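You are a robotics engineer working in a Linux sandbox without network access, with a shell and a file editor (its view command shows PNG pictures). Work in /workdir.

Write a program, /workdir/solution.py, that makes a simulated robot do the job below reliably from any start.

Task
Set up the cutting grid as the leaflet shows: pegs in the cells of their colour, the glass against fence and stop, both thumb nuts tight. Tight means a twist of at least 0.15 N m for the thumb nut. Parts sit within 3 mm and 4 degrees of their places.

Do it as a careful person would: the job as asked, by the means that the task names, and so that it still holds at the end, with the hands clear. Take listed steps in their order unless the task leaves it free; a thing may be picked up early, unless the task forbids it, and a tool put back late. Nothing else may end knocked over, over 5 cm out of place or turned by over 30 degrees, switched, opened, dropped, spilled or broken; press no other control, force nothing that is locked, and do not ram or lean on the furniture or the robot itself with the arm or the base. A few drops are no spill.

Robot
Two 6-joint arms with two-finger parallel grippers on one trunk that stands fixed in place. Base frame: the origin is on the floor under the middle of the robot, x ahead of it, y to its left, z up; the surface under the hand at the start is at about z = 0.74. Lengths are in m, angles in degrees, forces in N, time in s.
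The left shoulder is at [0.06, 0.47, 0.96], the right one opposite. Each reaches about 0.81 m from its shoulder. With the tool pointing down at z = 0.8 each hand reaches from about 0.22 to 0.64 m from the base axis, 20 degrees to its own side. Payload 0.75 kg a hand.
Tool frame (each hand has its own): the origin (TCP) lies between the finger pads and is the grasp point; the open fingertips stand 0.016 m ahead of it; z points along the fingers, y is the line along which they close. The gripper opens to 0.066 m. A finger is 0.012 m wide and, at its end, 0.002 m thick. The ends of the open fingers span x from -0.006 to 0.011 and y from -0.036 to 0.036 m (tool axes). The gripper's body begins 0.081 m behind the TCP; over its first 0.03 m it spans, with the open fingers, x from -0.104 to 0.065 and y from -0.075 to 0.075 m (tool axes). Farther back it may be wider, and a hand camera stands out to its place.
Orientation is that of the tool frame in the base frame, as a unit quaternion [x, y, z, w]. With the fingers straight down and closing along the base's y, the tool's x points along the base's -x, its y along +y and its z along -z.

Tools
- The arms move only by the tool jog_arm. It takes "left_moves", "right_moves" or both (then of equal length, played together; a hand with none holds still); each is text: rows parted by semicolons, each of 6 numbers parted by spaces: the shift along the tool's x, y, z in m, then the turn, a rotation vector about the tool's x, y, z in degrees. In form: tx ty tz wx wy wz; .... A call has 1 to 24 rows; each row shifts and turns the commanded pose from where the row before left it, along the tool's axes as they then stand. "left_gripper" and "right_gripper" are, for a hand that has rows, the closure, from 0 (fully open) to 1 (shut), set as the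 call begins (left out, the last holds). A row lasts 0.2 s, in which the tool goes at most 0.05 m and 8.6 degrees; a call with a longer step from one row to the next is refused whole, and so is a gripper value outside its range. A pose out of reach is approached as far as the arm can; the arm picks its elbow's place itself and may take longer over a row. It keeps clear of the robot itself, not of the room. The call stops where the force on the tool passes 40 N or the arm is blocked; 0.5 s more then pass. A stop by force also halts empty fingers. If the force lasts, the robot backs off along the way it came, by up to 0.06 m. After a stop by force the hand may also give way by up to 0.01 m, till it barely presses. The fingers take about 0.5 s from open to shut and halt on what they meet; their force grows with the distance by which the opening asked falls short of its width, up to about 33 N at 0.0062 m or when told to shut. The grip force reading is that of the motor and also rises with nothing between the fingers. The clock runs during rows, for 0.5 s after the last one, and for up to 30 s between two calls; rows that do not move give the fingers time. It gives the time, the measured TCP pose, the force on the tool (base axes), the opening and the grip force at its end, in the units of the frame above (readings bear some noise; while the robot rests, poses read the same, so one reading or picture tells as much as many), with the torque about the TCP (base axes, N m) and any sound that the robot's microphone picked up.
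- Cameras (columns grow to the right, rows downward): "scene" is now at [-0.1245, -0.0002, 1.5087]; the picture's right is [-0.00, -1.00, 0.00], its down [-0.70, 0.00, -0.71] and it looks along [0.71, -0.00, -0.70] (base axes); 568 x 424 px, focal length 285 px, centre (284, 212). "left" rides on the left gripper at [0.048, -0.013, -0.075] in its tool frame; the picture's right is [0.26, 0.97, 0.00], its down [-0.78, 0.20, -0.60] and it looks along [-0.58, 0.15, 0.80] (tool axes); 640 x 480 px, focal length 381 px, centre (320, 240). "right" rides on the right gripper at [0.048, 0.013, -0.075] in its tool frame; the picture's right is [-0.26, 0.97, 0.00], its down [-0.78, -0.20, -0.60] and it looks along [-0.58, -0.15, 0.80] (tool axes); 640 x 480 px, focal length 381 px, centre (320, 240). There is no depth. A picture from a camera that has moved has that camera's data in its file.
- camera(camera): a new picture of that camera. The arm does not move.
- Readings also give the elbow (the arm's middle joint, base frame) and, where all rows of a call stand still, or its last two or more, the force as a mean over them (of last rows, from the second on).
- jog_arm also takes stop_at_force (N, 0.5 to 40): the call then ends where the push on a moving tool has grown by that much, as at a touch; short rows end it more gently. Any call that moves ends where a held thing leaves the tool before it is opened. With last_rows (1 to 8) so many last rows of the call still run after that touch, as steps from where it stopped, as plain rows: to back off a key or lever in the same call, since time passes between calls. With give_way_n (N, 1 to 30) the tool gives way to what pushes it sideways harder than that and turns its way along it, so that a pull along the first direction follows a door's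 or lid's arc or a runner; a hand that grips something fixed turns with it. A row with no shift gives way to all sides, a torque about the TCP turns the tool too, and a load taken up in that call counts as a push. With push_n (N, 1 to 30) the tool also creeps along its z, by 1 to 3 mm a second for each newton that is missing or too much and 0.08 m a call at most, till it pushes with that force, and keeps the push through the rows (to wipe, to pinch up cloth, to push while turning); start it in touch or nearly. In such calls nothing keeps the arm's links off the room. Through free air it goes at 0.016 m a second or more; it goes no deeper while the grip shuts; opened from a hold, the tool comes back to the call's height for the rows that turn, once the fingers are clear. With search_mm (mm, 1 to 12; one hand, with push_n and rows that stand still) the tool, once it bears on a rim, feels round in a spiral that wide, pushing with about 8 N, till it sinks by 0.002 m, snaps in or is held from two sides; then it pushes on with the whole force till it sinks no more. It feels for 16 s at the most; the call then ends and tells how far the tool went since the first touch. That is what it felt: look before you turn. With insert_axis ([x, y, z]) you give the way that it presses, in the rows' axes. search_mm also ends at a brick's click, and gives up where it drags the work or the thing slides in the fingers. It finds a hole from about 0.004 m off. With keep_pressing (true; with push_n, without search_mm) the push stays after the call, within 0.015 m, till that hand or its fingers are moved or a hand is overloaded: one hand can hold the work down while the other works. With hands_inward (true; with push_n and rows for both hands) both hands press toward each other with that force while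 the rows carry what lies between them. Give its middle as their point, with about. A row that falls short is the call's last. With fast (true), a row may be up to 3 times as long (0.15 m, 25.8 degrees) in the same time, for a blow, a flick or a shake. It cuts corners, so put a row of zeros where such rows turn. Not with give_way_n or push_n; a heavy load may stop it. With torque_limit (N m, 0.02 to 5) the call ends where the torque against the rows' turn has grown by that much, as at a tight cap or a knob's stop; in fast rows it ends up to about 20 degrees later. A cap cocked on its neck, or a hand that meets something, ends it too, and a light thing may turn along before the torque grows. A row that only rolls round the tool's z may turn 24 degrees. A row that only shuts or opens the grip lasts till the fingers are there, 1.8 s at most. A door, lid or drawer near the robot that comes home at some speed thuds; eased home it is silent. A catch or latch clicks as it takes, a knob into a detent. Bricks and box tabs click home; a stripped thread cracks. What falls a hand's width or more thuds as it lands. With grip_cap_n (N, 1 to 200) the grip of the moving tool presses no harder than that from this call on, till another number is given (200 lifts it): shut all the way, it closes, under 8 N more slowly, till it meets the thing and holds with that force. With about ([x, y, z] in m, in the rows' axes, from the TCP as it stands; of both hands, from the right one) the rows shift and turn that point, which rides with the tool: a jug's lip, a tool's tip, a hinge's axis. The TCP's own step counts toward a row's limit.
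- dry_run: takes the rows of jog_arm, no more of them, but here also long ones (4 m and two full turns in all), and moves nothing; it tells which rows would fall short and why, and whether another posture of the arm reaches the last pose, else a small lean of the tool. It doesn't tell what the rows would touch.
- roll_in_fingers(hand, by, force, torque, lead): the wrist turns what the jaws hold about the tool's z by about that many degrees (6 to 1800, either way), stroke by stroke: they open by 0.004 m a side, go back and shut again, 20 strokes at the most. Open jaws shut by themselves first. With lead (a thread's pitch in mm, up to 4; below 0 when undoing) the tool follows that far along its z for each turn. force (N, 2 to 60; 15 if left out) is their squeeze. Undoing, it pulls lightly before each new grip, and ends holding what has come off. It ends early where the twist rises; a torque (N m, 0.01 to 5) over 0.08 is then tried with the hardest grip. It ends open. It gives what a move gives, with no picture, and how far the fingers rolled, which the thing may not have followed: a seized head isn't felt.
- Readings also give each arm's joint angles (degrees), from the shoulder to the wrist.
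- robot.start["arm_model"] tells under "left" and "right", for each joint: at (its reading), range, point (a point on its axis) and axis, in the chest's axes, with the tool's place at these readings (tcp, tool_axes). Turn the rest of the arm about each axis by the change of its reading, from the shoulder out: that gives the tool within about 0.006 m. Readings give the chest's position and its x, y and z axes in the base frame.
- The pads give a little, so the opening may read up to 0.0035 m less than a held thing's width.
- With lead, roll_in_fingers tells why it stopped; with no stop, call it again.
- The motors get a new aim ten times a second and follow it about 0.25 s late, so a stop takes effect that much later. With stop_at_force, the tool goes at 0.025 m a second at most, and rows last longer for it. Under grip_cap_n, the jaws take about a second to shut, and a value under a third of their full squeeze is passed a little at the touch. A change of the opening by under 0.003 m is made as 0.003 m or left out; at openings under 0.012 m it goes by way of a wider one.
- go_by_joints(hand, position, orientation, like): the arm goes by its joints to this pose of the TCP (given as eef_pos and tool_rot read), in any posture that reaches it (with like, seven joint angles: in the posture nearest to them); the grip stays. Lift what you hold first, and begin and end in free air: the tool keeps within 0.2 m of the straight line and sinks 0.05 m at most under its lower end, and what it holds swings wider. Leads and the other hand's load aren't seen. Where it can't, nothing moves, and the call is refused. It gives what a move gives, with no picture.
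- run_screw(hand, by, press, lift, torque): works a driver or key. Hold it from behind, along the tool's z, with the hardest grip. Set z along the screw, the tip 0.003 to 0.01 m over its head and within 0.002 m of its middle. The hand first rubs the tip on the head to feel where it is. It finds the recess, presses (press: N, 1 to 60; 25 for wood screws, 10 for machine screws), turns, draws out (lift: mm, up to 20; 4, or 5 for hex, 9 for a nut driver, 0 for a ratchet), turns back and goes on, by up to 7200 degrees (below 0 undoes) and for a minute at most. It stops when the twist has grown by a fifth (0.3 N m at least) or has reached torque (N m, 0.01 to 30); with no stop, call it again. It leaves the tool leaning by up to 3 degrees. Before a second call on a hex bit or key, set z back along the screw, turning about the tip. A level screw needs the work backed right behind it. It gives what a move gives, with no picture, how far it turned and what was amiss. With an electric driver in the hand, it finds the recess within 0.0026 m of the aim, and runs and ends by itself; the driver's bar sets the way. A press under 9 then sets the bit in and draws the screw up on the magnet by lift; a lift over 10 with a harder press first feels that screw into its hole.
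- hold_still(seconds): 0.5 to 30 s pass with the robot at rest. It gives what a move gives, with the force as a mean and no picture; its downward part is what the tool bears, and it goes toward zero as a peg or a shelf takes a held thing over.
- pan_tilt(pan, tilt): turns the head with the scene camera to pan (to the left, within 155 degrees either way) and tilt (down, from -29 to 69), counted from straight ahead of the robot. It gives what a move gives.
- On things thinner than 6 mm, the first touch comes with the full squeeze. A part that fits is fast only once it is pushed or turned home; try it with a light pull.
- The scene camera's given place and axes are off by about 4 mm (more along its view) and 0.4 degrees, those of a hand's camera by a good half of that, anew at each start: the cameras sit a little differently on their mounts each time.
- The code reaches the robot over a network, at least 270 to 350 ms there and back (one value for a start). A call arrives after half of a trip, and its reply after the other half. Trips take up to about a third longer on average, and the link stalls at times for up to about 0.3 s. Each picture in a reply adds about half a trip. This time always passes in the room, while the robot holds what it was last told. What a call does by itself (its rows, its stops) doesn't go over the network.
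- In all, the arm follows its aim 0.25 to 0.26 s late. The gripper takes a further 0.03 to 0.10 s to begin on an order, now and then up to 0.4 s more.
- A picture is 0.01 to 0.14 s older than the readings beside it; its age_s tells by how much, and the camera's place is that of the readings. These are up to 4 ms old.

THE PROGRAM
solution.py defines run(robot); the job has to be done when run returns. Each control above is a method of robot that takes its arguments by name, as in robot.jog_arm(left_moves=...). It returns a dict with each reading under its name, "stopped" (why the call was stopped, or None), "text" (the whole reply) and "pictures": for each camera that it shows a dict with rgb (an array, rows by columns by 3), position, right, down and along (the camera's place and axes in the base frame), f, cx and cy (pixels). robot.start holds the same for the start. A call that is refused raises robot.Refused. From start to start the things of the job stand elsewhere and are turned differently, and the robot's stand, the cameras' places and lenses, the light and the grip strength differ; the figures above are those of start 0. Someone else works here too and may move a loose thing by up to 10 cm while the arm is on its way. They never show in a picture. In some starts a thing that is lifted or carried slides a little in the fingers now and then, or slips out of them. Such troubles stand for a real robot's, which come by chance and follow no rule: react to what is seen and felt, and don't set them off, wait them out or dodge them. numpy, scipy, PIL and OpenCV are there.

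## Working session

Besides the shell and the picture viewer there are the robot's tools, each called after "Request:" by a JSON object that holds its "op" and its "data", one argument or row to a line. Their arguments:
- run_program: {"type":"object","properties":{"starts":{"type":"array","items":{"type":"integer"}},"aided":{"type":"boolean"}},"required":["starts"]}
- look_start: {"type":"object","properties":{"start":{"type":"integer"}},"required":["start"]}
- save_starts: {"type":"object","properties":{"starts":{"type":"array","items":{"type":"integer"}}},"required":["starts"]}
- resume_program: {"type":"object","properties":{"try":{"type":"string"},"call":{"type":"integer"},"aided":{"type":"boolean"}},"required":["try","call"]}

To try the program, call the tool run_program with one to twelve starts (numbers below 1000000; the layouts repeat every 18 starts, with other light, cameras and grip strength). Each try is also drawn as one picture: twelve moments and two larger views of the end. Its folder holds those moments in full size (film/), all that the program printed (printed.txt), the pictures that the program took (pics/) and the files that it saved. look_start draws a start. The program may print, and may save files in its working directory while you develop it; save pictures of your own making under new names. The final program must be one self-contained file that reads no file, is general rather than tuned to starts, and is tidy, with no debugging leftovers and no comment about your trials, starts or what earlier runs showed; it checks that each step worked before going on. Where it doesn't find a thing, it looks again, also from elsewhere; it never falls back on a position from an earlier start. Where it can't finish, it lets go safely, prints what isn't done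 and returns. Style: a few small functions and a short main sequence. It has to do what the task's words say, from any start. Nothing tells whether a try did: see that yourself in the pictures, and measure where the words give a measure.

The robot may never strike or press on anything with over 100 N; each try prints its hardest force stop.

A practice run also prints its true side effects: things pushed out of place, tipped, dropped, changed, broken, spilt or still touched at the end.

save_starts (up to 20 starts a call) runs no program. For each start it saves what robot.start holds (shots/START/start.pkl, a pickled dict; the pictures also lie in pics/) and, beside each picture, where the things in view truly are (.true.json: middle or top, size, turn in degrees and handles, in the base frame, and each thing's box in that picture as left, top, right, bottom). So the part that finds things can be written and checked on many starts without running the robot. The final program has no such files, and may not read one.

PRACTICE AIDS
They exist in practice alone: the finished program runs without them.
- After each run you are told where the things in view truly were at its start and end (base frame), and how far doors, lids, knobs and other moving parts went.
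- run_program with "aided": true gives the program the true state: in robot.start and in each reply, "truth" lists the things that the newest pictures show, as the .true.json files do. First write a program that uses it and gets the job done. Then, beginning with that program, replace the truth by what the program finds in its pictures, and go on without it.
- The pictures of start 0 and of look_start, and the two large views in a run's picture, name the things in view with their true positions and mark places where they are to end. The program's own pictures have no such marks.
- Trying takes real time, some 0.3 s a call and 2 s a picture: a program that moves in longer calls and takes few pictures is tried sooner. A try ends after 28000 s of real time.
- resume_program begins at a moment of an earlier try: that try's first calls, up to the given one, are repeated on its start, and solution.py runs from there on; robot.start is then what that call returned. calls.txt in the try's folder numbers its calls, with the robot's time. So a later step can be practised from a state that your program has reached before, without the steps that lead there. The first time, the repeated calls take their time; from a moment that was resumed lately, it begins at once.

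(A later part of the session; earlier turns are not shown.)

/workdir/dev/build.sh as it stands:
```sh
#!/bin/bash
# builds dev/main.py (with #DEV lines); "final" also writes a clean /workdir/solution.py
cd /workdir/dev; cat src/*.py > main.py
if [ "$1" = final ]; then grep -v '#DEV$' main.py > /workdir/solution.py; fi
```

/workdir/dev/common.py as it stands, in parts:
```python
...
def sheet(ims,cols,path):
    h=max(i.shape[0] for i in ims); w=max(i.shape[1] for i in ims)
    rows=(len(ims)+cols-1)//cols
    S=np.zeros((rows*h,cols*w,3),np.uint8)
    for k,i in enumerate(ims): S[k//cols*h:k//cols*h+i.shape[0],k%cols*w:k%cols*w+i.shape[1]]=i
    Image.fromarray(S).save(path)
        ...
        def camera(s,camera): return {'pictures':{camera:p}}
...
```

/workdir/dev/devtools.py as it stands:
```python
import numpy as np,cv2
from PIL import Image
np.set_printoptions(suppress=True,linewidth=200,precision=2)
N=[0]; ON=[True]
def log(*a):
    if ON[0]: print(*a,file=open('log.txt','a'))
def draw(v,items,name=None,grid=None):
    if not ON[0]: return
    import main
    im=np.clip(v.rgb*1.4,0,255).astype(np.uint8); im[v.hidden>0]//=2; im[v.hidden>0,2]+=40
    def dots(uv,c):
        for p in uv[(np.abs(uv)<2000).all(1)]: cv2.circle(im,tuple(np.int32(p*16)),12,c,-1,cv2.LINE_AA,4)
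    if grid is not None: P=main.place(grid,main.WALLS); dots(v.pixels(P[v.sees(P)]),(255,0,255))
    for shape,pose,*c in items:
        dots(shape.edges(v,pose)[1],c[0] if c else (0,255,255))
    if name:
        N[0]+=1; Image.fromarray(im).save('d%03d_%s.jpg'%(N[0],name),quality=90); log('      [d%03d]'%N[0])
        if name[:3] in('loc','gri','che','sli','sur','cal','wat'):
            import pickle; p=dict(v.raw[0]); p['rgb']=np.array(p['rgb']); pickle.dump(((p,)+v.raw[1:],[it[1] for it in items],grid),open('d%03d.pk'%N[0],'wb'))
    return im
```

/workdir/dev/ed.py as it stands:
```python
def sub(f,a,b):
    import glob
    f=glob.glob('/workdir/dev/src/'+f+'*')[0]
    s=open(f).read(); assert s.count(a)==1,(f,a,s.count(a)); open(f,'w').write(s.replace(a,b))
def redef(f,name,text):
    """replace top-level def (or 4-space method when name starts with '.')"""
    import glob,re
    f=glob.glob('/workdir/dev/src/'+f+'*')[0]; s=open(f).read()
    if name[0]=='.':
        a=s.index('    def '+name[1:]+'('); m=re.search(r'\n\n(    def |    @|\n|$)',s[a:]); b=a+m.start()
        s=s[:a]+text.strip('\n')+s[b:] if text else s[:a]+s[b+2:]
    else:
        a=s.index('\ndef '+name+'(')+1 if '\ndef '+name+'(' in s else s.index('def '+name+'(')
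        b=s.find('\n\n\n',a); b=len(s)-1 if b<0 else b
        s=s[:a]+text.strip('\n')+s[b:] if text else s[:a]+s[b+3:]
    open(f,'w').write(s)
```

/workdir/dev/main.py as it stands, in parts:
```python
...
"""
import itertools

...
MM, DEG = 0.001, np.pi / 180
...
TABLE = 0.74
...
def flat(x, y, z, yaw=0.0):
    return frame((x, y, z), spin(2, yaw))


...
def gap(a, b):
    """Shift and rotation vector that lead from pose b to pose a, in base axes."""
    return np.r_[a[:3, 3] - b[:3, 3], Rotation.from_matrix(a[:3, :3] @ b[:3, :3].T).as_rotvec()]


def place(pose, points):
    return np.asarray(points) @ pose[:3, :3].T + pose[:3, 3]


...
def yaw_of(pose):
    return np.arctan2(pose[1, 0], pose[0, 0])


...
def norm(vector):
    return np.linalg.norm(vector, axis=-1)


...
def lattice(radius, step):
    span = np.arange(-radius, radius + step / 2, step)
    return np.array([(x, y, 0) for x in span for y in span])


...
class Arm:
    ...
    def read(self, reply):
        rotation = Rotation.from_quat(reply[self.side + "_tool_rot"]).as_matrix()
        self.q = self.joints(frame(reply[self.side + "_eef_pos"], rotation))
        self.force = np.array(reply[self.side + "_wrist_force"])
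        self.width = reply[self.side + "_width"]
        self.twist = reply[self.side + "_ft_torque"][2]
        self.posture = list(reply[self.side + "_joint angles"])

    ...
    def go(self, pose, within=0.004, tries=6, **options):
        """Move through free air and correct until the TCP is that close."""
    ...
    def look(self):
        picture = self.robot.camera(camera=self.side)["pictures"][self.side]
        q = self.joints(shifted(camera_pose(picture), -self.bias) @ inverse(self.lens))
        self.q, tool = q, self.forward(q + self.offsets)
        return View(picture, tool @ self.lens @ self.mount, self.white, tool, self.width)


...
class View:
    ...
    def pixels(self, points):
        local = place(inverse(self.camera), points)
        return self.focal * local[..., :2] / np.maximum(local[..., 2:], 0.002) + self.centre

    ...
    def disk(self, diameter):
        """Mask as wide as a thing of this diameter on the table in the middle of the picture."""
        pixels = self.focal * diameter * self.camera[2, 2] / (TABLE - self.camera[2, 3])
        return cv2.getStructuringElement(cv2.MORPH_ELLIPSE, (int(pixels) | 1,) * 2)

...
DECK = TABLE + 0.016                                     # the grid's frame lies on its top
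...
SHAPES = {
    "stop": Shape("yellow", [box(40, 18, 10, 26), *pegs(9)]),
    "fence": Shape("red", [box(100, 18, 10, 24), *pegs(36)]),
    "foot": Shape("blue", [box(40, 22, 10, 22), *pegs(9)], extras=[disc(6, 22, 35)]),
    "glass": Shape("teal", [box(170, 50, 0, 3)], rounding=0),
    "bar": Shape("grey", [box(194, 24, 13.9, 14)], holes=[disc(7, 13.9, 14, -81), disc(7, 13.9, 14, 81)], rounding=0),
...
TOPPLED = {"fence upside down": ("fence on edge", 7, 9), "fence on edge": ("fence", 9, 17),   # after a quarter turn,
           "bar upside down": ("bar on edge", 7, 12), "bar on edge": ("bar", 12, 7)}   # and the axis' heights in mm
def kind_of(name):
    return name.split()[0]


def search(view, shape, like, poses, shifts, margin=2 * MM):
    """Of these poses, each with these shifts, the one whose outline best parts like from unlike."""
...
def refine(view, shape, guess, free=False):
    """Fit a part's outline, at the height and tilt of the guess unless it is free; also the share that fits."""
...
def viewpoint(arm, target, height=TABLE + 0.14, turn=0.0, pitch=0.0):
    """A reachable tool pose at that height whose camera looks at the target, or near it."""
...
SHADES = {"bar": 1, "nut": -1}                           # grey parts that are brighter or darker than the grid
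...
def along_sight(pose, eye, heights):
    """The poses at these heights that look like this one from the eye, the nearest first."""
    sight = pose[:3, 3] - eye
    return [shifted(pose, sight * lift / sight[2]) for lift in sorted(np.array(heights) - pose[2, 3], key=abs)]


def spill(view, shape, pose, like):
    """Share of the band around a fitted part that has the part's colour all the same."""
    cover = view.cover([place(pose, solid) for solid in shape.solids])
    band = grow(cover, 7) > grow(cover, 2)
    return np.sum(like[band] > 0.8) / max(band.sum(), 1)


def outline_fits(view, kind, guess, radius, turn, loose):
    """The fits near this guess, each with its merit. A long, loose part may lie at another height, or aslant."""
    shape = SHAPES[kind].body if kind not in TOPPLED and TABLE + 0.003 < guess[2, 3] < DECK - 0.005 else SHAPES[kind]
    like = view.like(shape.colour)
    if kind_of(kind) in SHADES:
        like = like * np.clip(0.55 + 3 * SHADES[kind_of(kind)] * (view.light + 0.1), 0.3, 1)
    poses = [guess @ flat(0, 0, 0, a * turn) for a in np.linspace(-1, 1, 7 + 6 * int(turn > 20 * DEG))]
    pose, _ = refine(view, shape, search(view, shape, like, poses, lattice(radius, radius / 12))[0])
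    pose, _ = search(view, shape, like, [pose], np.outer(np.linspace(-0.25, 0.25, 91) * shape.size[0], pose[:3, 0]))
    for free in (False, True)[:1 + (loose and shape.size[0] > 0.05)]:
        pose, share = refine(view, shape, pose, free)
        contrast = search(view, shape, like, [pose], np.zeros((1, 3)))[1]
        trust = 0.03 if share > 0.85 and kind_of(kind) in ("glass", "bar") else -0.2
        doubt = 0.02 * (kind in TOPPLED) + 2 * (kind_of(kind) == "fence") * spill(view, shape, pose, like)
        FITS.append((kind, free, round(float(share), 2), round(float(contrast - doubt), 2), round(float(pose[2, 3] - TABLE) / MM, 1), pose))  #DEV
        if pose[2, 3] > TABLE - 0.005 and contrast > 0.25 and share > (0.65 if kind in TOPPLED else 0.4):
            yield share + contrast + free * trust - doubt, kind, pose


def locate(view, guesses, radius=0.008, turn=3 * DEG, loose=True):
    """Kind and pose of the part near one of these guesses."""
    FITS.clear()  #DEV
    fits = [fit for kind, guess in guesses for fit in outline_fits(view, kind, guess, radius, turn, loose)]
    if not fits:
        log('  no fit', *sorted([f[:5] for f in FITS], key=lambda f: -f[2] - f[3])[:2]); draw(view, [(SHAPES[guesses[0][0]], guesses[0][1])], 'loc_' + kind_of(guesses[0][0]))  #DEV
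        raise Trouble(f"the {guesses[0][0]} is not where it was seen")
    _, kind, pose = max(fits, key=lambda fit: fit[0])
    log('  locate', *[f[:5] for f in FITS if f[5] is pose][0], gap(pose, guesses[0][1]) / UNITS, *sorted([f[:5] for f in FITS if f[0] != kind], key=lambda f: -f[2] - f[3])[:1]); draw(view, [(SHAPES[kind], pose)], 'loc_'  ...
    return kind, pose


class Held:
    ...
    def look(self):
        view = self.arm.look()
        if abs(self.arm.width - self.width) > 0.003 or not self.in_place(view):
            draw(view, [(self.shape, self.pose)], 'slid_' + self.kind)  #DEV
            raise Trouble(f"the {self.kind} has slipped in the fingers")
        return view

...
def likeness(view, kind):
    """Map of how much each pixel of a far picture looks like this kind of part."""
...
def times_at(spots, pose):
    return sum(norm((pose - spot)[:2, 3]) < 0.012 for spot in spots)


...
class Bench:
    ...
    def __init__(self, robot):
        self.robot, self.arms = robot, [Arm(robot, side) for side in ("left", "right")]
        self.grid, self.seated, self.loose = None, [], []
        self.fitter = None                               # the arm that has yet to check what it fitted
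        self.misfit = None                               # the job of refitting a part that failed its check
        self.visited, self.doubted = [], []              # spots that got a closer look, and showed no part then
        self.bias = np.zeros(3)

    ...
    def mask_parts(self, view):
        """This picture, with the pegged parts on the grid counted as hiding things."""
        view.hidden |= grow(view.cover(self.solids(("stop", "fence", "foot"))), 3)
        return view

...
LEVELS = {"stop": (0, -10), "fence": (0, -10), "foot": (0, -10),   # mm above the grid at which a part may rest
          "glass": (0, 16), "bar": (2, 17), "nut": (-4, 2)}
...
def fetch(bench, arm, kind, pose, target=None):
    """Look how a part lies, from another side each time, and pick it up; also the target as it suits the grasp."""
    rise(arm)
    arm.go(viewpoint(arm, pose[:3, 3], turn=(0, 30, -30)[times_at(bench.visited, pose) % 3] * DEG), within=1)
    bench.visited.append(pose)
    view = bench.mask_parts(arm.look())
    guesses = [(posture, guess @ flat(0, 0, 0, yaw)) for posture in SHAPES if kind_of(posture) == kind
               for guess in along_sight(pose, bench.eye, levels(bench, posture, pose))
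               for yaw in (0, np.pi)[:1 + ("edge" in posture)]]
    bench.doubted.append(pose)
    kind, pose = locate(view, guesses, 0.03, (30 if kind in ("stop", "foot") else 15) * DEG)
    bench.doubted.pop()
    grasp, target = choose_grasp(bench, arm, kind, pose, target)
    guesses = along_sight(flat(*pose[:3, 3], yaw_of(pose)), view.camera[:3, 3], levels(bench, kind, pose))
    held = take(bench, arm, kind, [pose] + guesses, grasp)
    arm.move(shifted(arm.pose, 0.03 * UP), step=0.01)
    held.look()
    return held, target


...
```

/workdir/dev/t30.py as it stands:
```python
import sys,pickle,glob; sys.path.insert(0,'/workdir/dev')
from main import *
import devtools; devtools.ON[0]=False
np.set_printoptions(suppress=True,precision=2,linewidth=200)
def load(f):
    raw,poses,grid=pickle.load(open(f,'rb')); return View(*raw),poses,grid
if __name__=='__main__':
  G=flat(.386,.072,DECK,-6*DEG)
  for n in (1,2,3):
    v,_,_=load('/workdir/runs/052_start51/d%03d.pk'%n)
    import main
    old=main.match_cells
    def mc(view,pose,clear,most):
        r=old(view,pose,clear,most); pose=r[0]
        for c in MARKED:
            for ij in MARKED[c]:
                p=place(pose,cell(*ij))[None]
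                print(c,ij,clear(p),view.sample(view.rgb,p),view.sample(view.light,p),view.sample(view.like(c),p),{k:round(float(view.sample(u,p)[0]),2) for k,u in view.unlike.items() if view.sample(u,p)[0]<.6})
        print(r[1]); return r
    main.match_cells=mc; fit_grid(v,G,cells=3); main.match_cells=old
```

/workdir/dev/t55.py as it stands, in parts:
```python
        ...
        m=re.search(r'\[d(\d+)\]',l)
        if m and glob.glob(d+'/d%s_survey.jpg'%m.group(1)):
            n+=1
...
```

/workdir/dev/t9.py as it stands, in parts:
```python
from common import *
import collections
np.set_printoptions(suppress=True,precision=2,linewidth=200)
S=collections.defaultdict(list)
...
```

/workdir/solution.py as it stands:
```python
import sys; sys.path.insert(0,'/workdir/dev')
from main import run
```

View /workdir/dev/v.png

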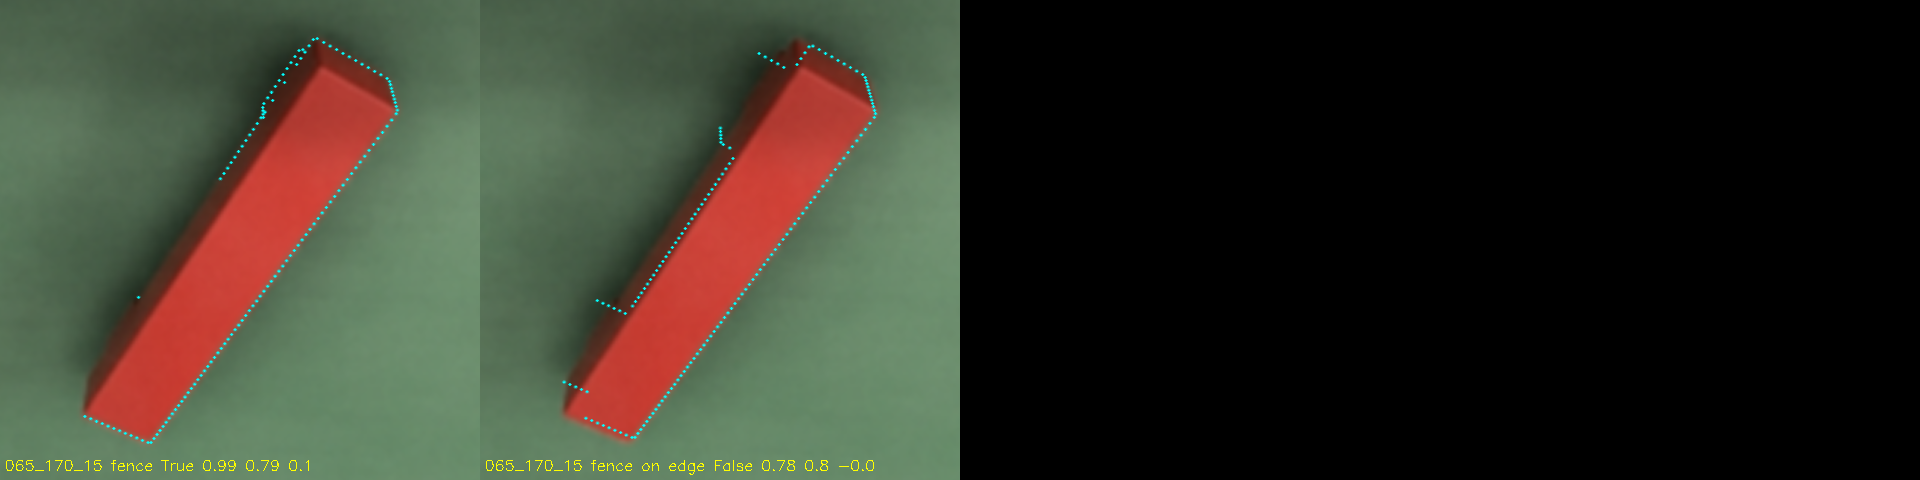

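```bash
cd /workdir/dev; cp -r src src_065; cat > /tmp/x.py <<'EOF'
from ed import *
redef('g','outline_fits','''
def outline_fits(view, kind, guess, radius, turn, loose):
    """The fits near this guess with their merits. A long, loose part may lie at another height, or aslant."""
    shape = SHAPES[kind].body if kind not in TOPPLED and TABLE + 0.003 < guess[2, 3] < DECK - 0.005 else SHAPES[kind]
    like = view.like(shape.colour)
    if kind_of(kind) in SHADES:
        like = like * np.clip(0.55 + 3 * SHADES[kind_of(kind)] * (view.light + 0.1), 0.3, 1)
    poses = [guess @ flat(0, 0, 0, a * turn) for a in np.linspace(-1, 1, 7 + 6 * int(turn > 20 * DEG))]
    pose, _ = refine(view, shape, search(view, shape, like, poses, lattice(radius, radius / 12))[0])
    pose, _ = search(view, shape, like, [pose], np.outer(np.linspace(-0.25, 0.25, 91) * shape.size[0], pose[:3, 0]))
    for free in (False, True)[:1 + (loose and shape.size[0] > 0.05)]:
        pose, share = refine(view, shape, pose, free)
        contrast = search(view, shape, like, [pose], np.zeros((1, 3)))[1]
        merit = share + contrast - 0.02 * (kind in TOPPLED) - 2 * (kind_of(kind) == "fence") * spill(view, shape, pose, like)
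        afloat = np.abs((place(pose, shape.points) - place(guess, shape.points))[:, 2]).max()
        trust = 0.03 if share > 0.85 and kind_of(kind) in ("glass", "bar") else -0.2
        FITS.append((kind, free, round(float(share), 2), round(float(merit - share - min(afloat / 0.03, 0.2)), 2), round(float(pose[2, 3] - TABLE) / MM, 1), pose))  #DEV
        if pose[2, 3] > TABLE - 0.005 and contrast > 0.25 and share > (0.65 if kind in TOPPLED else 0.4):
            yield Fit(kind, pose, merit - min(afloat / 0.03, 0.2), merit + free * trust)
''')
sub('g','''    _, kind, pose = max(fits, key=lambda fit: fit[0])
''','''    kind = max(fits, key=lambda fit: fit.kind_merit).kind
    pose = max((fit for fit in fits if fit.kind == kind), key=lambda fit: fit.pose_merit).pose
''')
sub('g','''UNITS = ''','''Fit = collections.namedtuple("Fit", "kind pose kind_merit pose_merit")
UNITS = ''')
sub('a','import itertools','import collections\nimport itertools')
sub('j','''        self.visited, self.doubted = [], []              # spots that got a closer look, and showed no part then
''','''        self.visited = collections.defaultdict(list)     # for each kind, the spots that got a closer look
        self.doubted = []                                # those where it showed no part
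''')
sub('k','''    arm.go(viewpoint(arm, pose[:3, 3], turn=(0, 30, -30)[times_at(bench.visited, pose) % 3] * DEG), within=1)
    bench.visited.append(pose)
    view = bench.mask_parts(arm.look())
    guesses = [(posture, guess @ flat(0, 0, 0, yaw)) for posture in SHAPES if kind_of(posture) == kind
''','''    arm.go(viewpoint(arm, pose[:3, 3], turn=(0, 30, -30)[times_at(bench.visited[kind], pose) % 3] * DEG), within=1)
    view = bench.mask_parts(arm.look())
    postures = [kind] + [posture for posture in TOPPLED if kind_of(posture) == kind and bench.visited[kind]]
    bench.visited[kind].append(pose)
    guesses = [(posture, guess @ flat(0, 0, 0, yaw)) for posture in postures
''')
EOF
PYTHONPATH=. python /tmp/x.py; ./build.sh
cat > t61.py <<'EOF'
from t30 import *
import main,re,sys,time
from multiprocessing import Pool
# posture classification on stored far views
def job(a):
    f,kind,tr=a
    v,(p,),_=load(f)
    if not .86<v.tool[2,3]<.9: return None
    z0=p[2,3]; base=TABLE if abs(z0-TABLE)<.009 else None
    hs=lambda k:[TABLE] if base else [TABLE]+[DECK+l*MM for l in LEVELS.get(k,(0,))]
    p=flat(*p[:3,3],yaw_of(p))@flat(.004,-.003,0,2*DEG)
    g=[(k,q@flat(0,0,0,y)) for k in SHAPES if kind_of(k)==kind for q in along_sight(p,v.camera[:3,3],hs(k)) for y in (0,np.pi)[:1+('edge' in k)]]
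    t=time.time()
    try: k,q=locate(v,g,.03,15*DEG)
    except Trouble: return (f[14:],tr,'none')
    F=main.FITS; b=max([x[:5] for x in F if x[0]==k],key=lambda x:x[2]+x[3]); o=max([x[:5] for x in F if x[0]!=k],key=lambda x:x[2]+x[3])
    return (f[14:],tr,' '.join(map(str,b)),'|',' '.join(map(str,o)),round(b[2]+b[3]-o[2]-o[3],2),round(time.time()-t,1))
jobs=[]
for d in sorted(glob.glob('/workdir/runs/05[679]_start*')+glob.glob('/workdir/runs/06*_start*')):
    L=open(d+'/log.txt').read().split('\n'); tr=''
    for i,l in enumerate(L):
        if l.startswith('TRUTH'): tr=l
        if l.startswith('DROP'): tr=None
        m=re.match(r'  locate (fence|bar) ',l)
        if m and tr is not None and m.group(1) in sys.argv[1:] and 'CHECK' not in L[i+2]:
            t=re.search(r'TILT %s (\d+)'%m.group(1),tr)
            jobs.append((d+'/'+L[i+1].strip()[1:-1]+'.pk',m.group(1),int(t.group(1)) if t else 0))
with Pool(2) as P: R=[r for r in P.map(job,jobs) if r]
def want(t): return 'edge' if 60<t<120 else 'upside' if t>=120 else ''
ok=[r for r in R if len(r)>3 and ((want(r[1]) in r[2]) if want(r[1]) else r[2].split()[1] in('True','False'))]
for w in ('','edge','upside'):
    m=[r[5] for r in ok if want(r[1])==w]; print(w,len(m),len([r for r in R if want(r[1])==w]),np.quantile(m,[0,.1,.5]) if m else '')
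for r in R:
    if r not in ok or r[5]<.04: print('ok ' if r in ok else 'BAD',*r)
EOF
OMP_NUM_THREADS=1 python t61.py fence; OMP_NUM_THREADS=1 python t61.py bar
```

```text
 84 84 [0.02 0.15 0.53]
edge 52 52 [0.15 0.26 0.45]
upside 26 28 [0.13 0.15 0.19]
BAD 057_start130/d039.pk 180 fence False 0.51 0.49 0.0 | fence upside down True 0.57 0.45 7.9 -0.02 1.2
BAD 057_start130/d126.pk 180 fence False 0.69 0.8 16.0 | fence upside down False 0.77 0.65 16.0 0.07 1.7
ok  062_start145/d004.pk 0 fence True 0.91 0.77 0.9 | fence upside down True 0.92 0.74 -0.1 0.02 0.9
 133 137 [-0.1   0.13  0.31]
edge 0 1 
upside 11 15 [0.15 0.2  0.4 ]
BAD 057_start120/d169.pk 0 none
BAD 057_start124/d184.pk 17 none
BAD 060_start134/d167.pk 165 bar False 0.22 0.41 33.0 | bar upside down False 0.25 0.36 0.0 0.02 2.8
BAD 060_start134/d177.pk 165 bar True 0.46 0.38 6.0 | bar upside down False 0.26 0.32 16.0 0.26 2.8
BAD 060_start134/d188.pk 168 bar True 0.84 0.37 -4.4 | bar on edge True 0.77 0.21 21.8 0.23 1.2
BAD 060_start136/d109.pk 172 bar False 0.48 0.43 33.0 | bar upside down True 0.68 0.13 29.1 0.1 2.7
ok  060_start137/d112.pk 0 bar True 0.46 0.32 11.2 | bar on edge False 0.63 0.25 16.0 -0.1 2.0
BAD 060_start139/d115.pk 19 bar upside down False 0.71 0.76 16.0 | bar False 0.66 0.79 18.0 0.02 3.0
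BAD 060_start142/d125.pk 0 none
ok  062_start144/d102.pk 44 bar True 0.73 0.43 32.8 | bar on edge False 0.64 0.51 -0.0 0.01 2.3
BAD 062_start144/d116.pk 90 bar False 0.7 0.64 0.0 | bar on edge False 0.68 0.49 -0.0 0.17 0.9
```

```bash
cd /workdir/dev; W=190 ./lx 062 144 'turn over bar' 12 12; OMP_NUM_THREADS=1 python t62.py bar 062_144_116
```

```text
  scene bar [] [d113]
  scene bar [(array([ 0.32, -0.21]), 1.75)] [d114]
===== job bar right [ 0.32 -0.21] [ 0.33 -0.06]
   grid fit 573 574 misfit 0.0 [ 0.1  0.3 -0.1 -0.   0.  -0. ] [d115]
  locate bar on edge True 0.97 0.93 8.9 [ 31.48 -10.39   8.91   3.3   -7.66 179.  ] ('bar', False, 0.74, 0.52, 18.0) [d116]
  grasp 4.1 along 0.025 pitch 0 [ 39.38  34.43 108.26   8.7   36.11  27.19] None 0.105
  locate bar on edge True 0.99 0.97 4.3 [ 3.89  0.92 -4.61 -5.14 -0.33 -0.09] [d117]
   press 0.5 [0.5 0.  5.6]
   press -0.7 [ 0.3 -0.3  4.5]
  at grasp [-0.6  -0.84 -0.24 -0.44  0.29  0.39] [ 0.3 -0.3  4.5] raised 0.0
  gripped bar on edge 0.0135 [ 0.   -0.25  0.    0.29 -0.   -0.38] row -2.2644171822368238 [d118]
  in hand bar on edge 0.0135 -0.12
===== turn over bar on edge [0.4 0.1] -75 [  73.93   64.21   64.05 -110.39   66.17   42.6 ] [-46.07  38.64  66.41  -0.    74.95  28.93]
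  locate bar True 0.73 0.78 163.3 [ 6.1   3.41  3.29 -0.72 -0.03 -0.56] [d119]
   press -0.1 [-1.4  1.8  3.1]
  at grasp [-1.1   0.17  0.44  0.17  0.24 -0.02] [-1.4  1.8  3.1] raised 0.0
  gripped bar 0.0238 [ 0.   -1.28  0.    0.37  0.   -0.52] row 6.881436927455702 [d120]
===== aside bar False [0.42 0.48]
   press 4.1 [ 1.2 -0.4  2.8]
   press 2.3 [ 0.8 -1.4  4. ]
   press 0.9 [1.3 0.3 4.9]
   press -0.1 [ 0.  -0.4  4.7]
TRUTH grid(333 -53 -87) fence[-81 -45 -10 -1] stop[-117 0 -10 -1] foot[0 81 -10 -1] foot[-0 -82 -10 0] glass[-23 -11 0 -1]
  grid contrast 0.71
  survey [ 1.28 -0.62 -0.45]
('bar', False, 0.7, 0.64, 0.0)
('bar', False, 0.71, 0.52, 18.0)
('bar on edge', False, 0.68, 0.49, -0.0)
('bar on edge', False, 0.56, 0.53, 16.0)
('bar on edge', False, 0.69, 0.39, 16.0)
('bar on edge', True, 0.85, 0.2, 28.1)
('bar', True, 0.91, 0.13, -2.5)
```

View /workdir/dev/v.png

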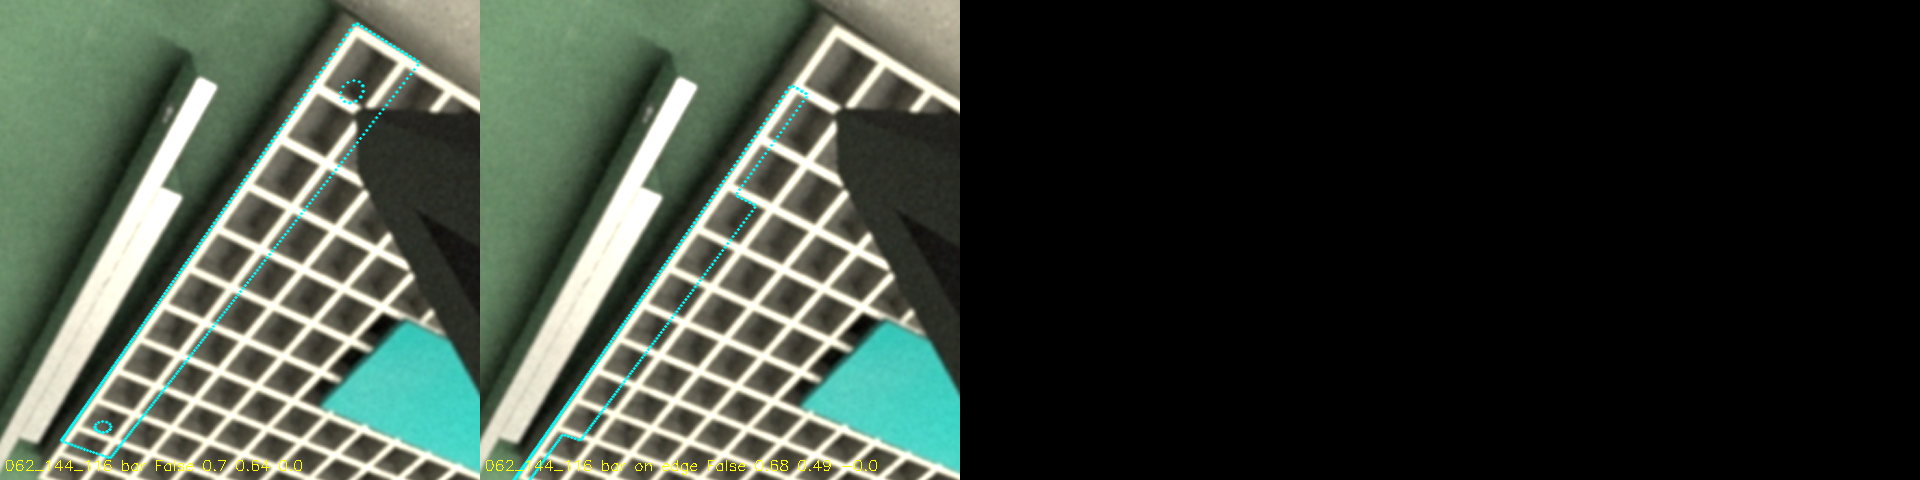

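```bash
cd /workdir/dev; cat > /tmp/x.py <<'EOF'
from ed import *
sub('g','''        like = like * np.clip(0.55 + 3 * SHADES[kind_of(kind)] * (view.light + 0.1), 0.3, 1)
''','''        shade = cv2.morphologyEx(SHADES[kind_of(kind)] * (view.light + 0.1), cv2.MORPH_OPEN, view.disk(0.004))
        like = like * np.clip(0.55 + 3 * shade, 0.3, 1)
''')
sub('g',"for a in np.linspace(-1, 1, 7 + 6 * int(turn > 20 * DEG))]","for a in np.linspace(-1, 1, 7 + 6 * int(turn > 10 * DEG))]")
EOF
PYTHONPATH=. python /tmp/x.py; ./build.sh; OMP_NUM_THREADS=1 python t61.py bar
cat > t67.py <<'EOF'
# relocate all stored views of a kind from a perturbed guess; compare with the stored pose
from t30 import *
import main,re,sys
from multiprocessing import Pool
def job(a):
    f,kind=a
    v,(p,),_=load(f); far=v.tool[2,3]>.86
    rng=np.random.default_rng(len(f)+int(f[-6:-3])); r=.012 if far else .003
    g=p@flat(*rng.uniform(-r,r,2),0,rng.uniform(-1,1)*(5 if far else 1.5)*DEG)
    try: k,q=locate(v,[(kind,g)],*((.03,(30 if kind in('stop','foot') else 15)*DEG) if far else ()))
    except Trouble: return (f[14:],far,99,99)
    m=gap(q,p); return (f[14:],far,round(float(norm(m[:2])/MM),1),round(float(abs(m[5])/DEG),1)*(kind!='nut'))
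for kind in sys.argv[1:]:
    jobs=[]
    for d in sorted(glob.glob('/workdir/runs/06[3-9]_start*')):
        L=open(d+'/log.txt').read().split('\n')
        for i,l in enumerate(L):
            if re.match(r'  locate %s (True|False)'%kind,l) and 'CHECK' not in L[i+2]: jobs.append((d+'/'+L[i+1].strip()[1:-1]+'.pk',kind))
    with Pool(2) as P: R=P.map(job,jobs)
    print(kind,len(R),np.quantile([r[2] for r in R],[.5,.9]),[r for r in R if r[2]>(4 if r[1] else 1.2) or r[3]>2])
EOF
OMP_NUM_THREADS=1 python t67.py nut bar glass fence
```

```text
 133 137 [0.01 0.13 0.33]
edge 1 1 [0.39 0.39 0.39]
upside 12 15 [0.15 0.16 0.38]
BAD 057_start120/d169.pk 0 none
BAD 057_start124/d184.pk 17 none
BAD 060_start134/d167.pk 165 bar False 0.22 0.42 33.0 | bar upside down False 0.25 0.37 0.0 0.02 2.0
BAD 060_start134/d177.pk 165 bar True 0.44 0.38 5.6 | bar upside down False 0.26 0.32 16.0 0.24 1.9
BAD 060_start134/d188.pk 168 bar True 0.84 0.37 -4.4 | bar on edge True 0.73 0.18 24.0 0.3 0.8
BAD 060_start139/d115.pk 19 bar upside down False 0.71 0.77 16.0 | bar False 0.66 0.8 18.0 0.02 1.9
BAD 060_start142/d125.pk 0 none
ok  062_start144/d102.pk 44 bar True 0.73 0.43 32.8 | bar on edge False 0.64 0.51 0.0 0.01 2.1
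nut 155 [0. 0.] []
bar 88 [0.1 0.4] [('065_start159/d071.pk', np.False_, 1.3, 0.0)]
glass 65 [0.   0.36] []
fence 60 [0. 0.] []
```

```bash
cd /workdir/dev; echo '{"seed":5,"drops":{"fence":3,"glass":2,"bar":3},"fit":0.0,"stages":4,"roll":35}' > h1.json; printf "import sys; sys.path.insert(0,'/workdir/dev')\nfrom h1 import run\n" > /workdir/solution.py
```

```text
(no output)
```

Request:
{"op": "run_program", "data": {
  "starts": [171,172,173,174,175,176],
  "aided": true
}}

```text
start 171: the program ran to its end; ended at 2462 s after 1191 calls; force stops 0; side effects: none; picture: runs/066_start171/film.png
truly, at the start (base frame, m): waffle cutting grid middle [0.502, 0.084, 0.748], turned -85.0 degrees; squaring fence middle [0.462, 0.355, 0.752], turned -169.0 degrees; glass stop middle [0.452, 0.298, 0.753], turned -28.0 degrees; bar foot middle [0.368, 0.44, 0.757], turned 17.0 degrees; bar foot middle [0.329, 0.099, 0.757], turned 104.0 degrees; long teal glass strip middle [0.662, 0.349, 0.759], turned -118.0 degrees; guide bar middle [0.311, -0.145, 0.747], turned 2.0 degrees; thumb nut middle [0.393, -0.123, 0.748], turned -59.0 degrees; thumb nut middle [0.414, -0.187, 0.748], turned -71.0 degrees; strip rest middle [0.662, 0.349, 0.749], turned -118.0 degrees
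truly, at the end (base frame, m): waffle cutting grid middle [0.353, 0.004, 0.748], turned -83.0 degrees; squaring fence middle [0.299, 0.079, 0.758], turned 97.0 degrees; glass stop middle [0.339, 0.121, 0.759], turned -83.0 degrees; bar foot middle [0.434, 0.014, 0.763], turned -83.0 degrees; bar foot middle [0.273, -0.006, 0.763], turned 97.0 degrees; long teal glass strip middle [0.339, 0.026, 0.757], turned 97.0 degrees; guide bar middle [0.563, -0.431, 0.752], turned -76.0 degrees; thumb nut middle [0.409, -0.378, 0.748], turned -103.0 degrees; thumb nut middle [0.319, -0.424, 0.748], turned -108.0 degrees
STUCK bar the bar is not in sight

start 172: the program ran to its end; ended at 2377 s after 1128 calls; force stops 0; side effects: none; picture: runs/066_start172/film.png
truly, at the start (base frame, m): waffle cutting grid middle [0.466, -0.043, 0.748], turned -91.0 degrees; squaring fence middle [0.367, 0.228, 0.752], turned 101.0 degrees; glass stop middle [0.446, 0.193, 0.753], turned -172.0 degrees; bar foot middle [0.29, 0.034, 0.757], turned 174.0 degrees; bar foot middle [0.404, -0.251, 0.757], turned 29.0 degrees; long teal glass strip middle [0.612, 0.25, 0.759], turned -78.0 degrees; guide bar middle [0.487, -0.313, 0.747], turned 3.0 degrees; thumb nut middle [0.342, -0.307, 0.748], turned 78.0 degrees; thumb nut middle [0.664, -0.371, 0.748], turned 59.0 degrees; cutting grid leaflet middle [0.743, -0.09, 0.873], turned -80.0 degrees
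truly, at the end (base frame, m): waffle cutting grid middle [0.347, 0.01, 0.748], turned -89.0 degrees; squaring fence middle [0.3, 0.09, 0.758], turned -89.0 degrees; glass stop middle [0.344, 0.127, 0.759], turned -89.0 degrees; bar foot middle [0.266, 0.008, 0.763], turned 91.0 degrees; bar foot middle [0.428, 0.012, 0.763], turned 91.0 degrees; long teal glass strip middle [0.335, 0.032, 0.757], turned 91.0 degrees; guide bar middle [0.346, 0.011, 0.767], turned 91.0 degrees; thumb nut middle [0.342, -0.307, 0.748], turned 78.0 degrees; thumb nut middle [0.664, -0.371, 0.748], turned 59.0 degrees
all recovered

start 173: the program ran to its end; ended at 2537 s after 1185 calls; force stops 0; side effects: none; picture: runs/066_start173/film.png
truly, at the start (base frame, m): waffle cutting grid middle [0.491, 0.093, 0.748], turned -88.0 degrees; squaring fence middle [0.417, 0.379, 0.752], turned -128.0 degrees; glass stop middle [0.499, 0.333, 0.753], turned -14.0 degrees; bar foot middle [0.272, 0.245, 0.757], turned 65.0 degrees; bar foot middle [0.442, -0.136, 0.757], turned -156.0 degrees; long teal glass strip middle [0.57, 0.364, 0.759], turned -83.0 degrees; guide bar middle [0.667, -0.238, 0.747], turned 83.0 degrees; thumb nut middle [0.526, -0.139, 0.748], turned -26.0 degrees; thumb nut middle [0.58, -0.126, 0.748], turned 11.0 degrees; strip rest middle [0.57, 0.364, 0.749], turned -83.0 degrees; cutting grid leaflet middle [0.757, 0.132, 0.873], turned -86.0 degrees
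truly, at the end (base frame, m): waffle cutting grid middle [0.337, 0.0, 0.748], turned -88.0 degrees; squaring fence middle [0.289, 0.079, 0.758], turned -88.0 degrees; glass stop middle [0.333, 0.117, 0.759], turned 92.0 degrees; bar foot middle [0.256, -0.003, 0.763], turned 92.0 degrees; bar foot middle [0.418, 0.003, 0.763], turned -88.0 degrees; long teal glass strip middle [0.325, 0.022, 0.757], turned -88.0 degrees; guide bar middle [0.413, -0.439, 0.752], turned 15.0 degrees; thumb nut middle [0.325, -0.394, 0.748], turned -118.0 degrees; thumb nut middle [0.52, -0.41, 0.748], turned -32.0 degrees; strip rest middle [0.57, 0.364, 0.749], turned -83.0 degrees
STUCK bar the bar is not in sight

start 174: the program ran to its end; ended at 1840 s after 844 calls; force stops 0; side effects: none; picture: runs/066_start174/film.png
truly, at the start (base frame, m): waffle cutting grid middle [0.438, -0.032, 0.748], turned -22.0 degrees; squaring fence middle [0.327, 0.255, 0.752], turned 95.0 degrees; glass stop middle [0.406, 0.167, 0.753], turned -137.0 degrees; bar foot middle [0.446, 0.272, 0.757], turned -10.0 degrees; bar foot middle [0.332, -0.307, 0.757], turned 98.0 degrees; long teal glass strip middle [0.567, 0.238, 0.759], turned -117.0 degrees; guide bar middle [0.537, -0.342, 0.747], turned 5.0 degrees; thumb nut middle [0.378, -0.323, 0.748], turned -171.0 degrees; thumb nut middle [0.431, -0.282, 0.748], turned -120.0 degrees
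truly, at the end (base frame, m): waffle cutting grid middle [0.399, -0.012, 0.748], turned -18.0 degrees; squaring fence middle [0.308, -0.03, 0.758], turned 162.0 degrees; glass stop middle [0.364, 0.481, 0.749], turned 110.0 degrees; bar foot middle [0.446, 0.272, 0.757], turned -10.0 degrees; bar foot middle [0.332, -0.307, 0.757], turned 98.0 degrees; long teal glass strip middle [0.567, 0.238, 0.759], turned -117.0 degrees; guide bar middle [0.537, -0.342, 0.747], turned 5.0 degrees; thumb nut middle [0.378, -0.323, 0.748], turned -171.0 degrees; thumb nut middle [0.431, -0.282, 0.748], turned -120.0 degrees
STUCK None the fingers did not get the stop

start 175: the program ran to its end; ended at 1494 s after 741 calls; force stops 0; side effects: none; picture: runs/066_start175/film.png
truly, at the start (base frame, m): waffle cutting grid middle [0.434, 0.103, 0.748], turned -3.0 degrees; squaring fence middle [0.318, 0.434, 0.752], turned 54.0 degrees; glass stop middle [0.569, 0.28, 0.753], turned -168.0 degrees; bar foot middle [0.36, 0.315, 0.757], turned 155.0 degrees; bar foot middle [0.436, -0.093, 0.757], turned 20.0 degrees; long teal glass strip middle [0.589, 0.409, 0.759], turned -84.0 degrees; guide bar middle [0.509, -0.231, 0.747], turned 111.0 degrees; thumb nut middle [0.6, -0.051, 0.748], turned -123.0 degrees; thumb nut middle [0.572, -0.126, 0.748], turned 84.0 degrees; strip rest middle [0.589, 0.409, 0.749], turned -84.0 degrees; cutting grid leaflet middle [0.753, 0.056, 0.873], turned -95.0 degrees
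truly, at the end (base frame, m): waffle cutting grid middle [0.373, -0.019, 0.748], turned -4.0 degrees; squaring fence middle [0.289, -0.058, 0.758], turned -4.0 degrees; glass stop middle [0.256, -0.01, 0.759], turned 176.0 degrees; bar foot middle [0.379, 0.062, 0.763], turned 176.0 degrees; bar foot middle [0.367, -0.099, 0.763], turned -4.0 degrees; long teal glass strip middle [0.349, -0.028, 0.757], turned -4.0 degrees; guide bar middle [0.373, -0.017, 0.767], turned 175.0 degrees; thumb nut middle [0.6, -0.051, 0.748], turned -123.0 degrees; strip rest middle [0.589, 0.409, 0.749], turned -84.0 degrees
all recovered

start 176: the program ran to its end; ended at 2338 s after 1137 calls; force stops 0; side effects: none; picture: runs/066_start176/film.png
truly, at the start (base frame, m): waffle cutting grid middle [0.438, 0.119, 0.748], turned -7.0 degrees; squaring fence middle [0.289, 0.444, 0.752], turned -105.0 degrees; glass stop middle [0.384, 0.282, 0.753], turned -105.0 degrees; bar foot middle [0.361, 0.516, 0.757], turned 143.0 degrees; bar foot middle [0.289, -0.048, 0.757], turned 0.0 degrees; long teal glass strip middle [0.581, 0.385, 0.759], turned -80.0 degrees; guide bar middle [0.48, -0.081, 0.747], turned -98.0 degrees; thumb nut middle [0.428, -0.18, 0.748], turned -61.0 degrees; thumb nut middle [0.564, -0.231, 0.748], turned -112.0 degrees; strip rest middle [0.581, 0.385, 0.749], turned -80.0 degrees
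truly, at the end (base frame, m): waffle cutting grid middle [0.376, -0.095, 0.748], turned -7.0 degrees; squaring fence middle [0.29, -0.13, 0.758], turned 172.0 degrees; glass stop middle [0.26, -0.08, 0.759], turned 172.0 degrees; bar foot middle [0.365, -0.176, 0.763], turned 172.0 degrees; bar foot middle [0.386, -0.015, 0.763], turned 172.0 degrees; long teal glass strip middle [0.352, -0.104, 0.757], turned 172.0 degrees; guide bar middle [0.368, -0.11, 0.78], turned 174.0 degrees; thumb nut middle [0.46, -0.48, 0.748], turned 0.0 degrees; thumb nut middle [0.564, -0.231, 0.748], turned -112.0 degrees; strip rest middle [0.581, 0.385, 0.749], turned -80.0 degrees
STUCK bar the bar is not in sight
```

```bash
cd /workdir/dev; cat > hs <<'EOF'
#!/bin/bash
# harness summary: hs RUN START...
r=$1; shift
for s in "$@"; do echo == $s; grep -E 'TILT|turn over|TROUBLE|DROP|RECOV|UNSEAT|STUCK' /workdir/runs/${r}_start$s/log.txt | grep -v 'test drop' | sed -E 's/TRUTH[^T]*TILT/TILT/; s/ (stop|foot|nut|glass|fence|bar)\[[^]]*\]//g; s/(turn over [a-z ]*).*/\1/; s/TROUBLE the/!/; s/RECOVERED.*fails/OK/; s/ at \[/[/g; s/0\.//g' | uniq | tr '\n' ';' | sed 's/DROP/\n  DROP/g'; echo; done
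EOF
chmod +x hs; ./hs 066 171 172 173 174 175 176
```

```text
== 171

  DROP fence 45;TILT fence 180[464, 357, 752];! fence upside down is not where it was seen ;TILT fence 180[415, 378, 752];===== turn over fence upside down ;! fence on edge is not where it was seen ;===== turn over fence upside down ;TILT fence 90[429, -459, 749];===== turn over fence on edge ;OK 2;
  DROP fence 72;TILT fence 90[46, 269, 749];===== turn over fence on edge ;OK 0;
  DROP fence 78;TILT fence 90[442, -14, 765];===== turn over fence on edge ;OK 0;
  DROP glass 6;TILT glass 15[44, 367, 764];OK 0;
  DROP glass 74;TILT glass 7[474, 277, 769];OK 0;
  DROP bar 44;TILT bar 85[419, -16, 766];TILT bar 85[412, -148, 766];! fingers did not get the bar ;TILT bar 85[403, -156, 765];! bar on edge has slipped in the fingers ;TILT bar 90[563, -431, 752];! bar is not in sight ;TILT bar 90[563, -431, 752];! bar is not in sight ;TILT bar 90[563, -431, 752];! bar is not in sight ;TILT bar 90[563, -431, 752];! bar is not in sight ;STUCK bar;TILT bar 90[563, -431, 752];
== 172
! grid is not where it was seen ;! left arm was stopped on its way ;TILT fence 90[398, 247, 749];===== turn over fence on edge ;
  DROP fence 66;TILT fence 90[359, -081, 765];===== turn over fence on edge ;OK 0;
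  DROP fence 59;OK 0;! foot has slipped in the fingers ;
  DROP glass 49;OK 0;
  DROP glass 61;OK 0;! bar has slipped in the fingers ;
  DROP bar 59;TILT bar 3[388, -118, 764];OK 0;
  DROP bar 63;OK 0;
  DROP bar 39;TILT bar 180[464, -205, 747];===== turn over bar upside down ;TILT bar 90[415, 476, 752];===== turn over bar on edge ;! bar is not where it was seen ;TILT bar 180[385, 52, 747];===== turn over bar upside down ;TILT bar 90[42, -483, 752];! fingers did not get the bar ;TILT bar 90[42, -483, 752];===== turn over bar on edge ;OK 2;
== 173

  DROP fence 36;TILT fence 90[326, 311, 749];===== turn over fence on edge ;OK 0;
  DROP fence 91;TILT fence 90[332, -004, 765];===== turn over fence on edge ;! fingers did not get the fence ;TILT fence 90[416, 469, 749];===== turn over fence on edge ;OK 1;
  DROP fence 8;TILT fence 90[353, -065, 765];===== turn over fence on edge ;OK 0;
  DROP glass 4;TILT glass 14[328, 144, 762];OK 0;
  DROP glass 39;TILT glass 13[391, 144, 761];OK 0;
  DROP bar 56;OK 0;
  DROP bar 86;TILT bar 180[371, -108, 763];===== turn over bar upside down ;TILT bar 90[414, 475, 752];===== turn over bar on edge ;OK 0;
  DROP bar 38;TILT bar 100[387, -153, 766];! bar is not in sight ;TILT bar 100[387, -153, 766];! bar on edge has slipped in the fingers ;TILT bar 90[413, -439, 752];! bar is not in sight ;TILT bar 90[413, -439, 752];! bar is not in sight ;TILT bar 90[413, -439, 752];! bar is not in sight ;TILT bar 90[413, -439, 752];! bar is not in sight ;STUCK bar;TILT bar 90[413, -439, 752];
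== 174

  DROP fence 58;TILT fence 90[389, 074, 765];===== turn over fence on edge ;OK 0;
  DROP fence 64;TILT fence 90[303, -148, 749];===== turn over fence on edge ;OK 0;
  DROP fence 67;TILT fence 90[407, 17, 749] TILT stop 90[437, 205, 749];===== turn over fence on edge ;TILT stop 90[437, 205, 749];OK 0;! fence has slipped in the fingers ;TILT stop 90[437, 205, 749];! fingers did not get the stop ;TILT stop 90[441, 204, 749];! fingers did not get the stop ;TILT stop 90[439, 204, 749];! fingers did not get the stop ;TILT stop 90[444, 203, 749];! fingers did not get the stop ;TILT stop 90[445, 203, 749];! fingers did not get the stop ;TILT stop 90[447, 203, 749];! stop does not go in ;TILT stop 90[426, 472, 749];! stop does not go in ;TILT stop 90[332, 471, 749];! stop does not go in ;TILT stop 90[44, 47, 749];! fingers did not get the stop ;TILT stop 90[441, 474, 749];! fingers did not get the stop ;TILT stop 90[442, 477, 749];! stop has slipped in the fingers ;TILT stop 90[366, 472, 749];! fingers did not get the stop ;TILT stop 90[366, 475, 749];! fingers did not get the stop ;TILT stop 90[365, 479, 749];! fingers did not get the stop ;STUCK None;TILT stop 90[364, 481, 749];
== 175

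  DROP fence 37;TILT fence 90[442, 273, 749];===== turn over fence on edge ;! fence is not where it was seen ;OK 1;
  DROP fence 89;OK 0;
  DROP fence 33;TILT fence 90[379, 133, 765];===== turn over fence on edge ;OK 0;! stop has slipped in the fingers ;
  DROP glass 76;OK 0;
  DROP glass 8;OK 0;
  DROP bar 49;OK 0;
  DROP bar 53;OK 0;
  DROP bar 45;TILT bar 9[415, -171, 757];OK 0;
== 176

  DROP fence 97;TILT fence 90[367, 097, 765];OK 0;! stop has slipped in the fingers ;TILT fence 90[368, 096, 765];TILT fence 90[369, 094, 765];===== turn over fence on edge ;
  DROP fence 97;TILT fence 135[287, 054, 771];! fence on edge is not where it was seen ;TILT fence 135[287, 054, 771];! fingers did not get the fence on edge ;TILT fence 90[29, 057, 765];===== turn over fence on edge ;OK 2;
  DROP fence 55;TILT fence 180[406, -076, 766];===== turn over fence upside down ;TILT fence 90[438, 456, 749];===== turn over fence on edge ;OK 0;! fence has slipped in the fingers ;
  DROP glass 97;OK 0;! left arm was stopped on its way ;
  DROP bar 94;TILT bar 90[368, -11, 78];! bar is not in sight ;TILT bar 90[368, -11, 78];! bar is not in sight ;TILT bar 90[368, -11, 78];! bar is not in sight ;TILT bar 90[368, -11, 78];! bar is not in sight ;TILT bar 90[368, -11, 78];! bar is not in sight ;TILT bar 90[368, -11, 78];! bar is not in sight ;STUCK bar;TILT bar 90[368, -11, 78];
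```

```bash
cd /workdir/dev; for s in 171 173 176; do ls /workdir/runs/066_start$s/ | grep -E 'survey|scan' | tail -9 | tr '\n' ' '; echo; done; cat > t68.py <<'EOF'
from t30 import *
from common import sheet
ims=[]
for s,p in ((171,(.563,-.431,.752)),(173,(.413,-.439,.752)),(176,(.368,-.11,.78))):
    f=sorted(glob.glob('/workdir/runs/066_start%d/d*_survey.jpg'%s))[-1].replace('_survey.jpg','.pk')
    v,_,_=load(f); c=v.pixels(np.array(p)); k=5; M=np.float32([[k,0,240-k*c[0]],[0,k,160-k*c[1]]])
    ims.append(cv2.warpAffine(np.clip(v.rgb*1.3,0,255).astype(np.uint8),M,(480,320),flags=cv2.INTER_CUBIC))
    ims.append(cv2.warpAffine(np.uint8(np.dstack([likeness(v,'bar')*255]*3)),M,(480,320),flags=cv2.INTER_NEAREST))
sheet(ims,4,'v.png')
EOF
python t68.py
```

```text
d208_survey.jpg d209_scan.jpg d210_scan.jpg d211_scan.jpg d212_scan.jpg d213_scan.jpg d214_scan.jpg d215_scan.jpg d216_scan.jpg 
d207_survey.jpg d208_scan.jpg d209_scan.jpg d210_scan.jpg d211_scan.jpg d212_scan.jpg d213_scan.jpg d214_scan.jpg d215_scan.jpg 
d210_survey.jpg d211_scan.jpg d212_scan.jpg d213_scan.jpg d214_scan.jpg d215_scan.jpg d216_scan.jpg d217_scan.jpg d218_scan.jpg 
```

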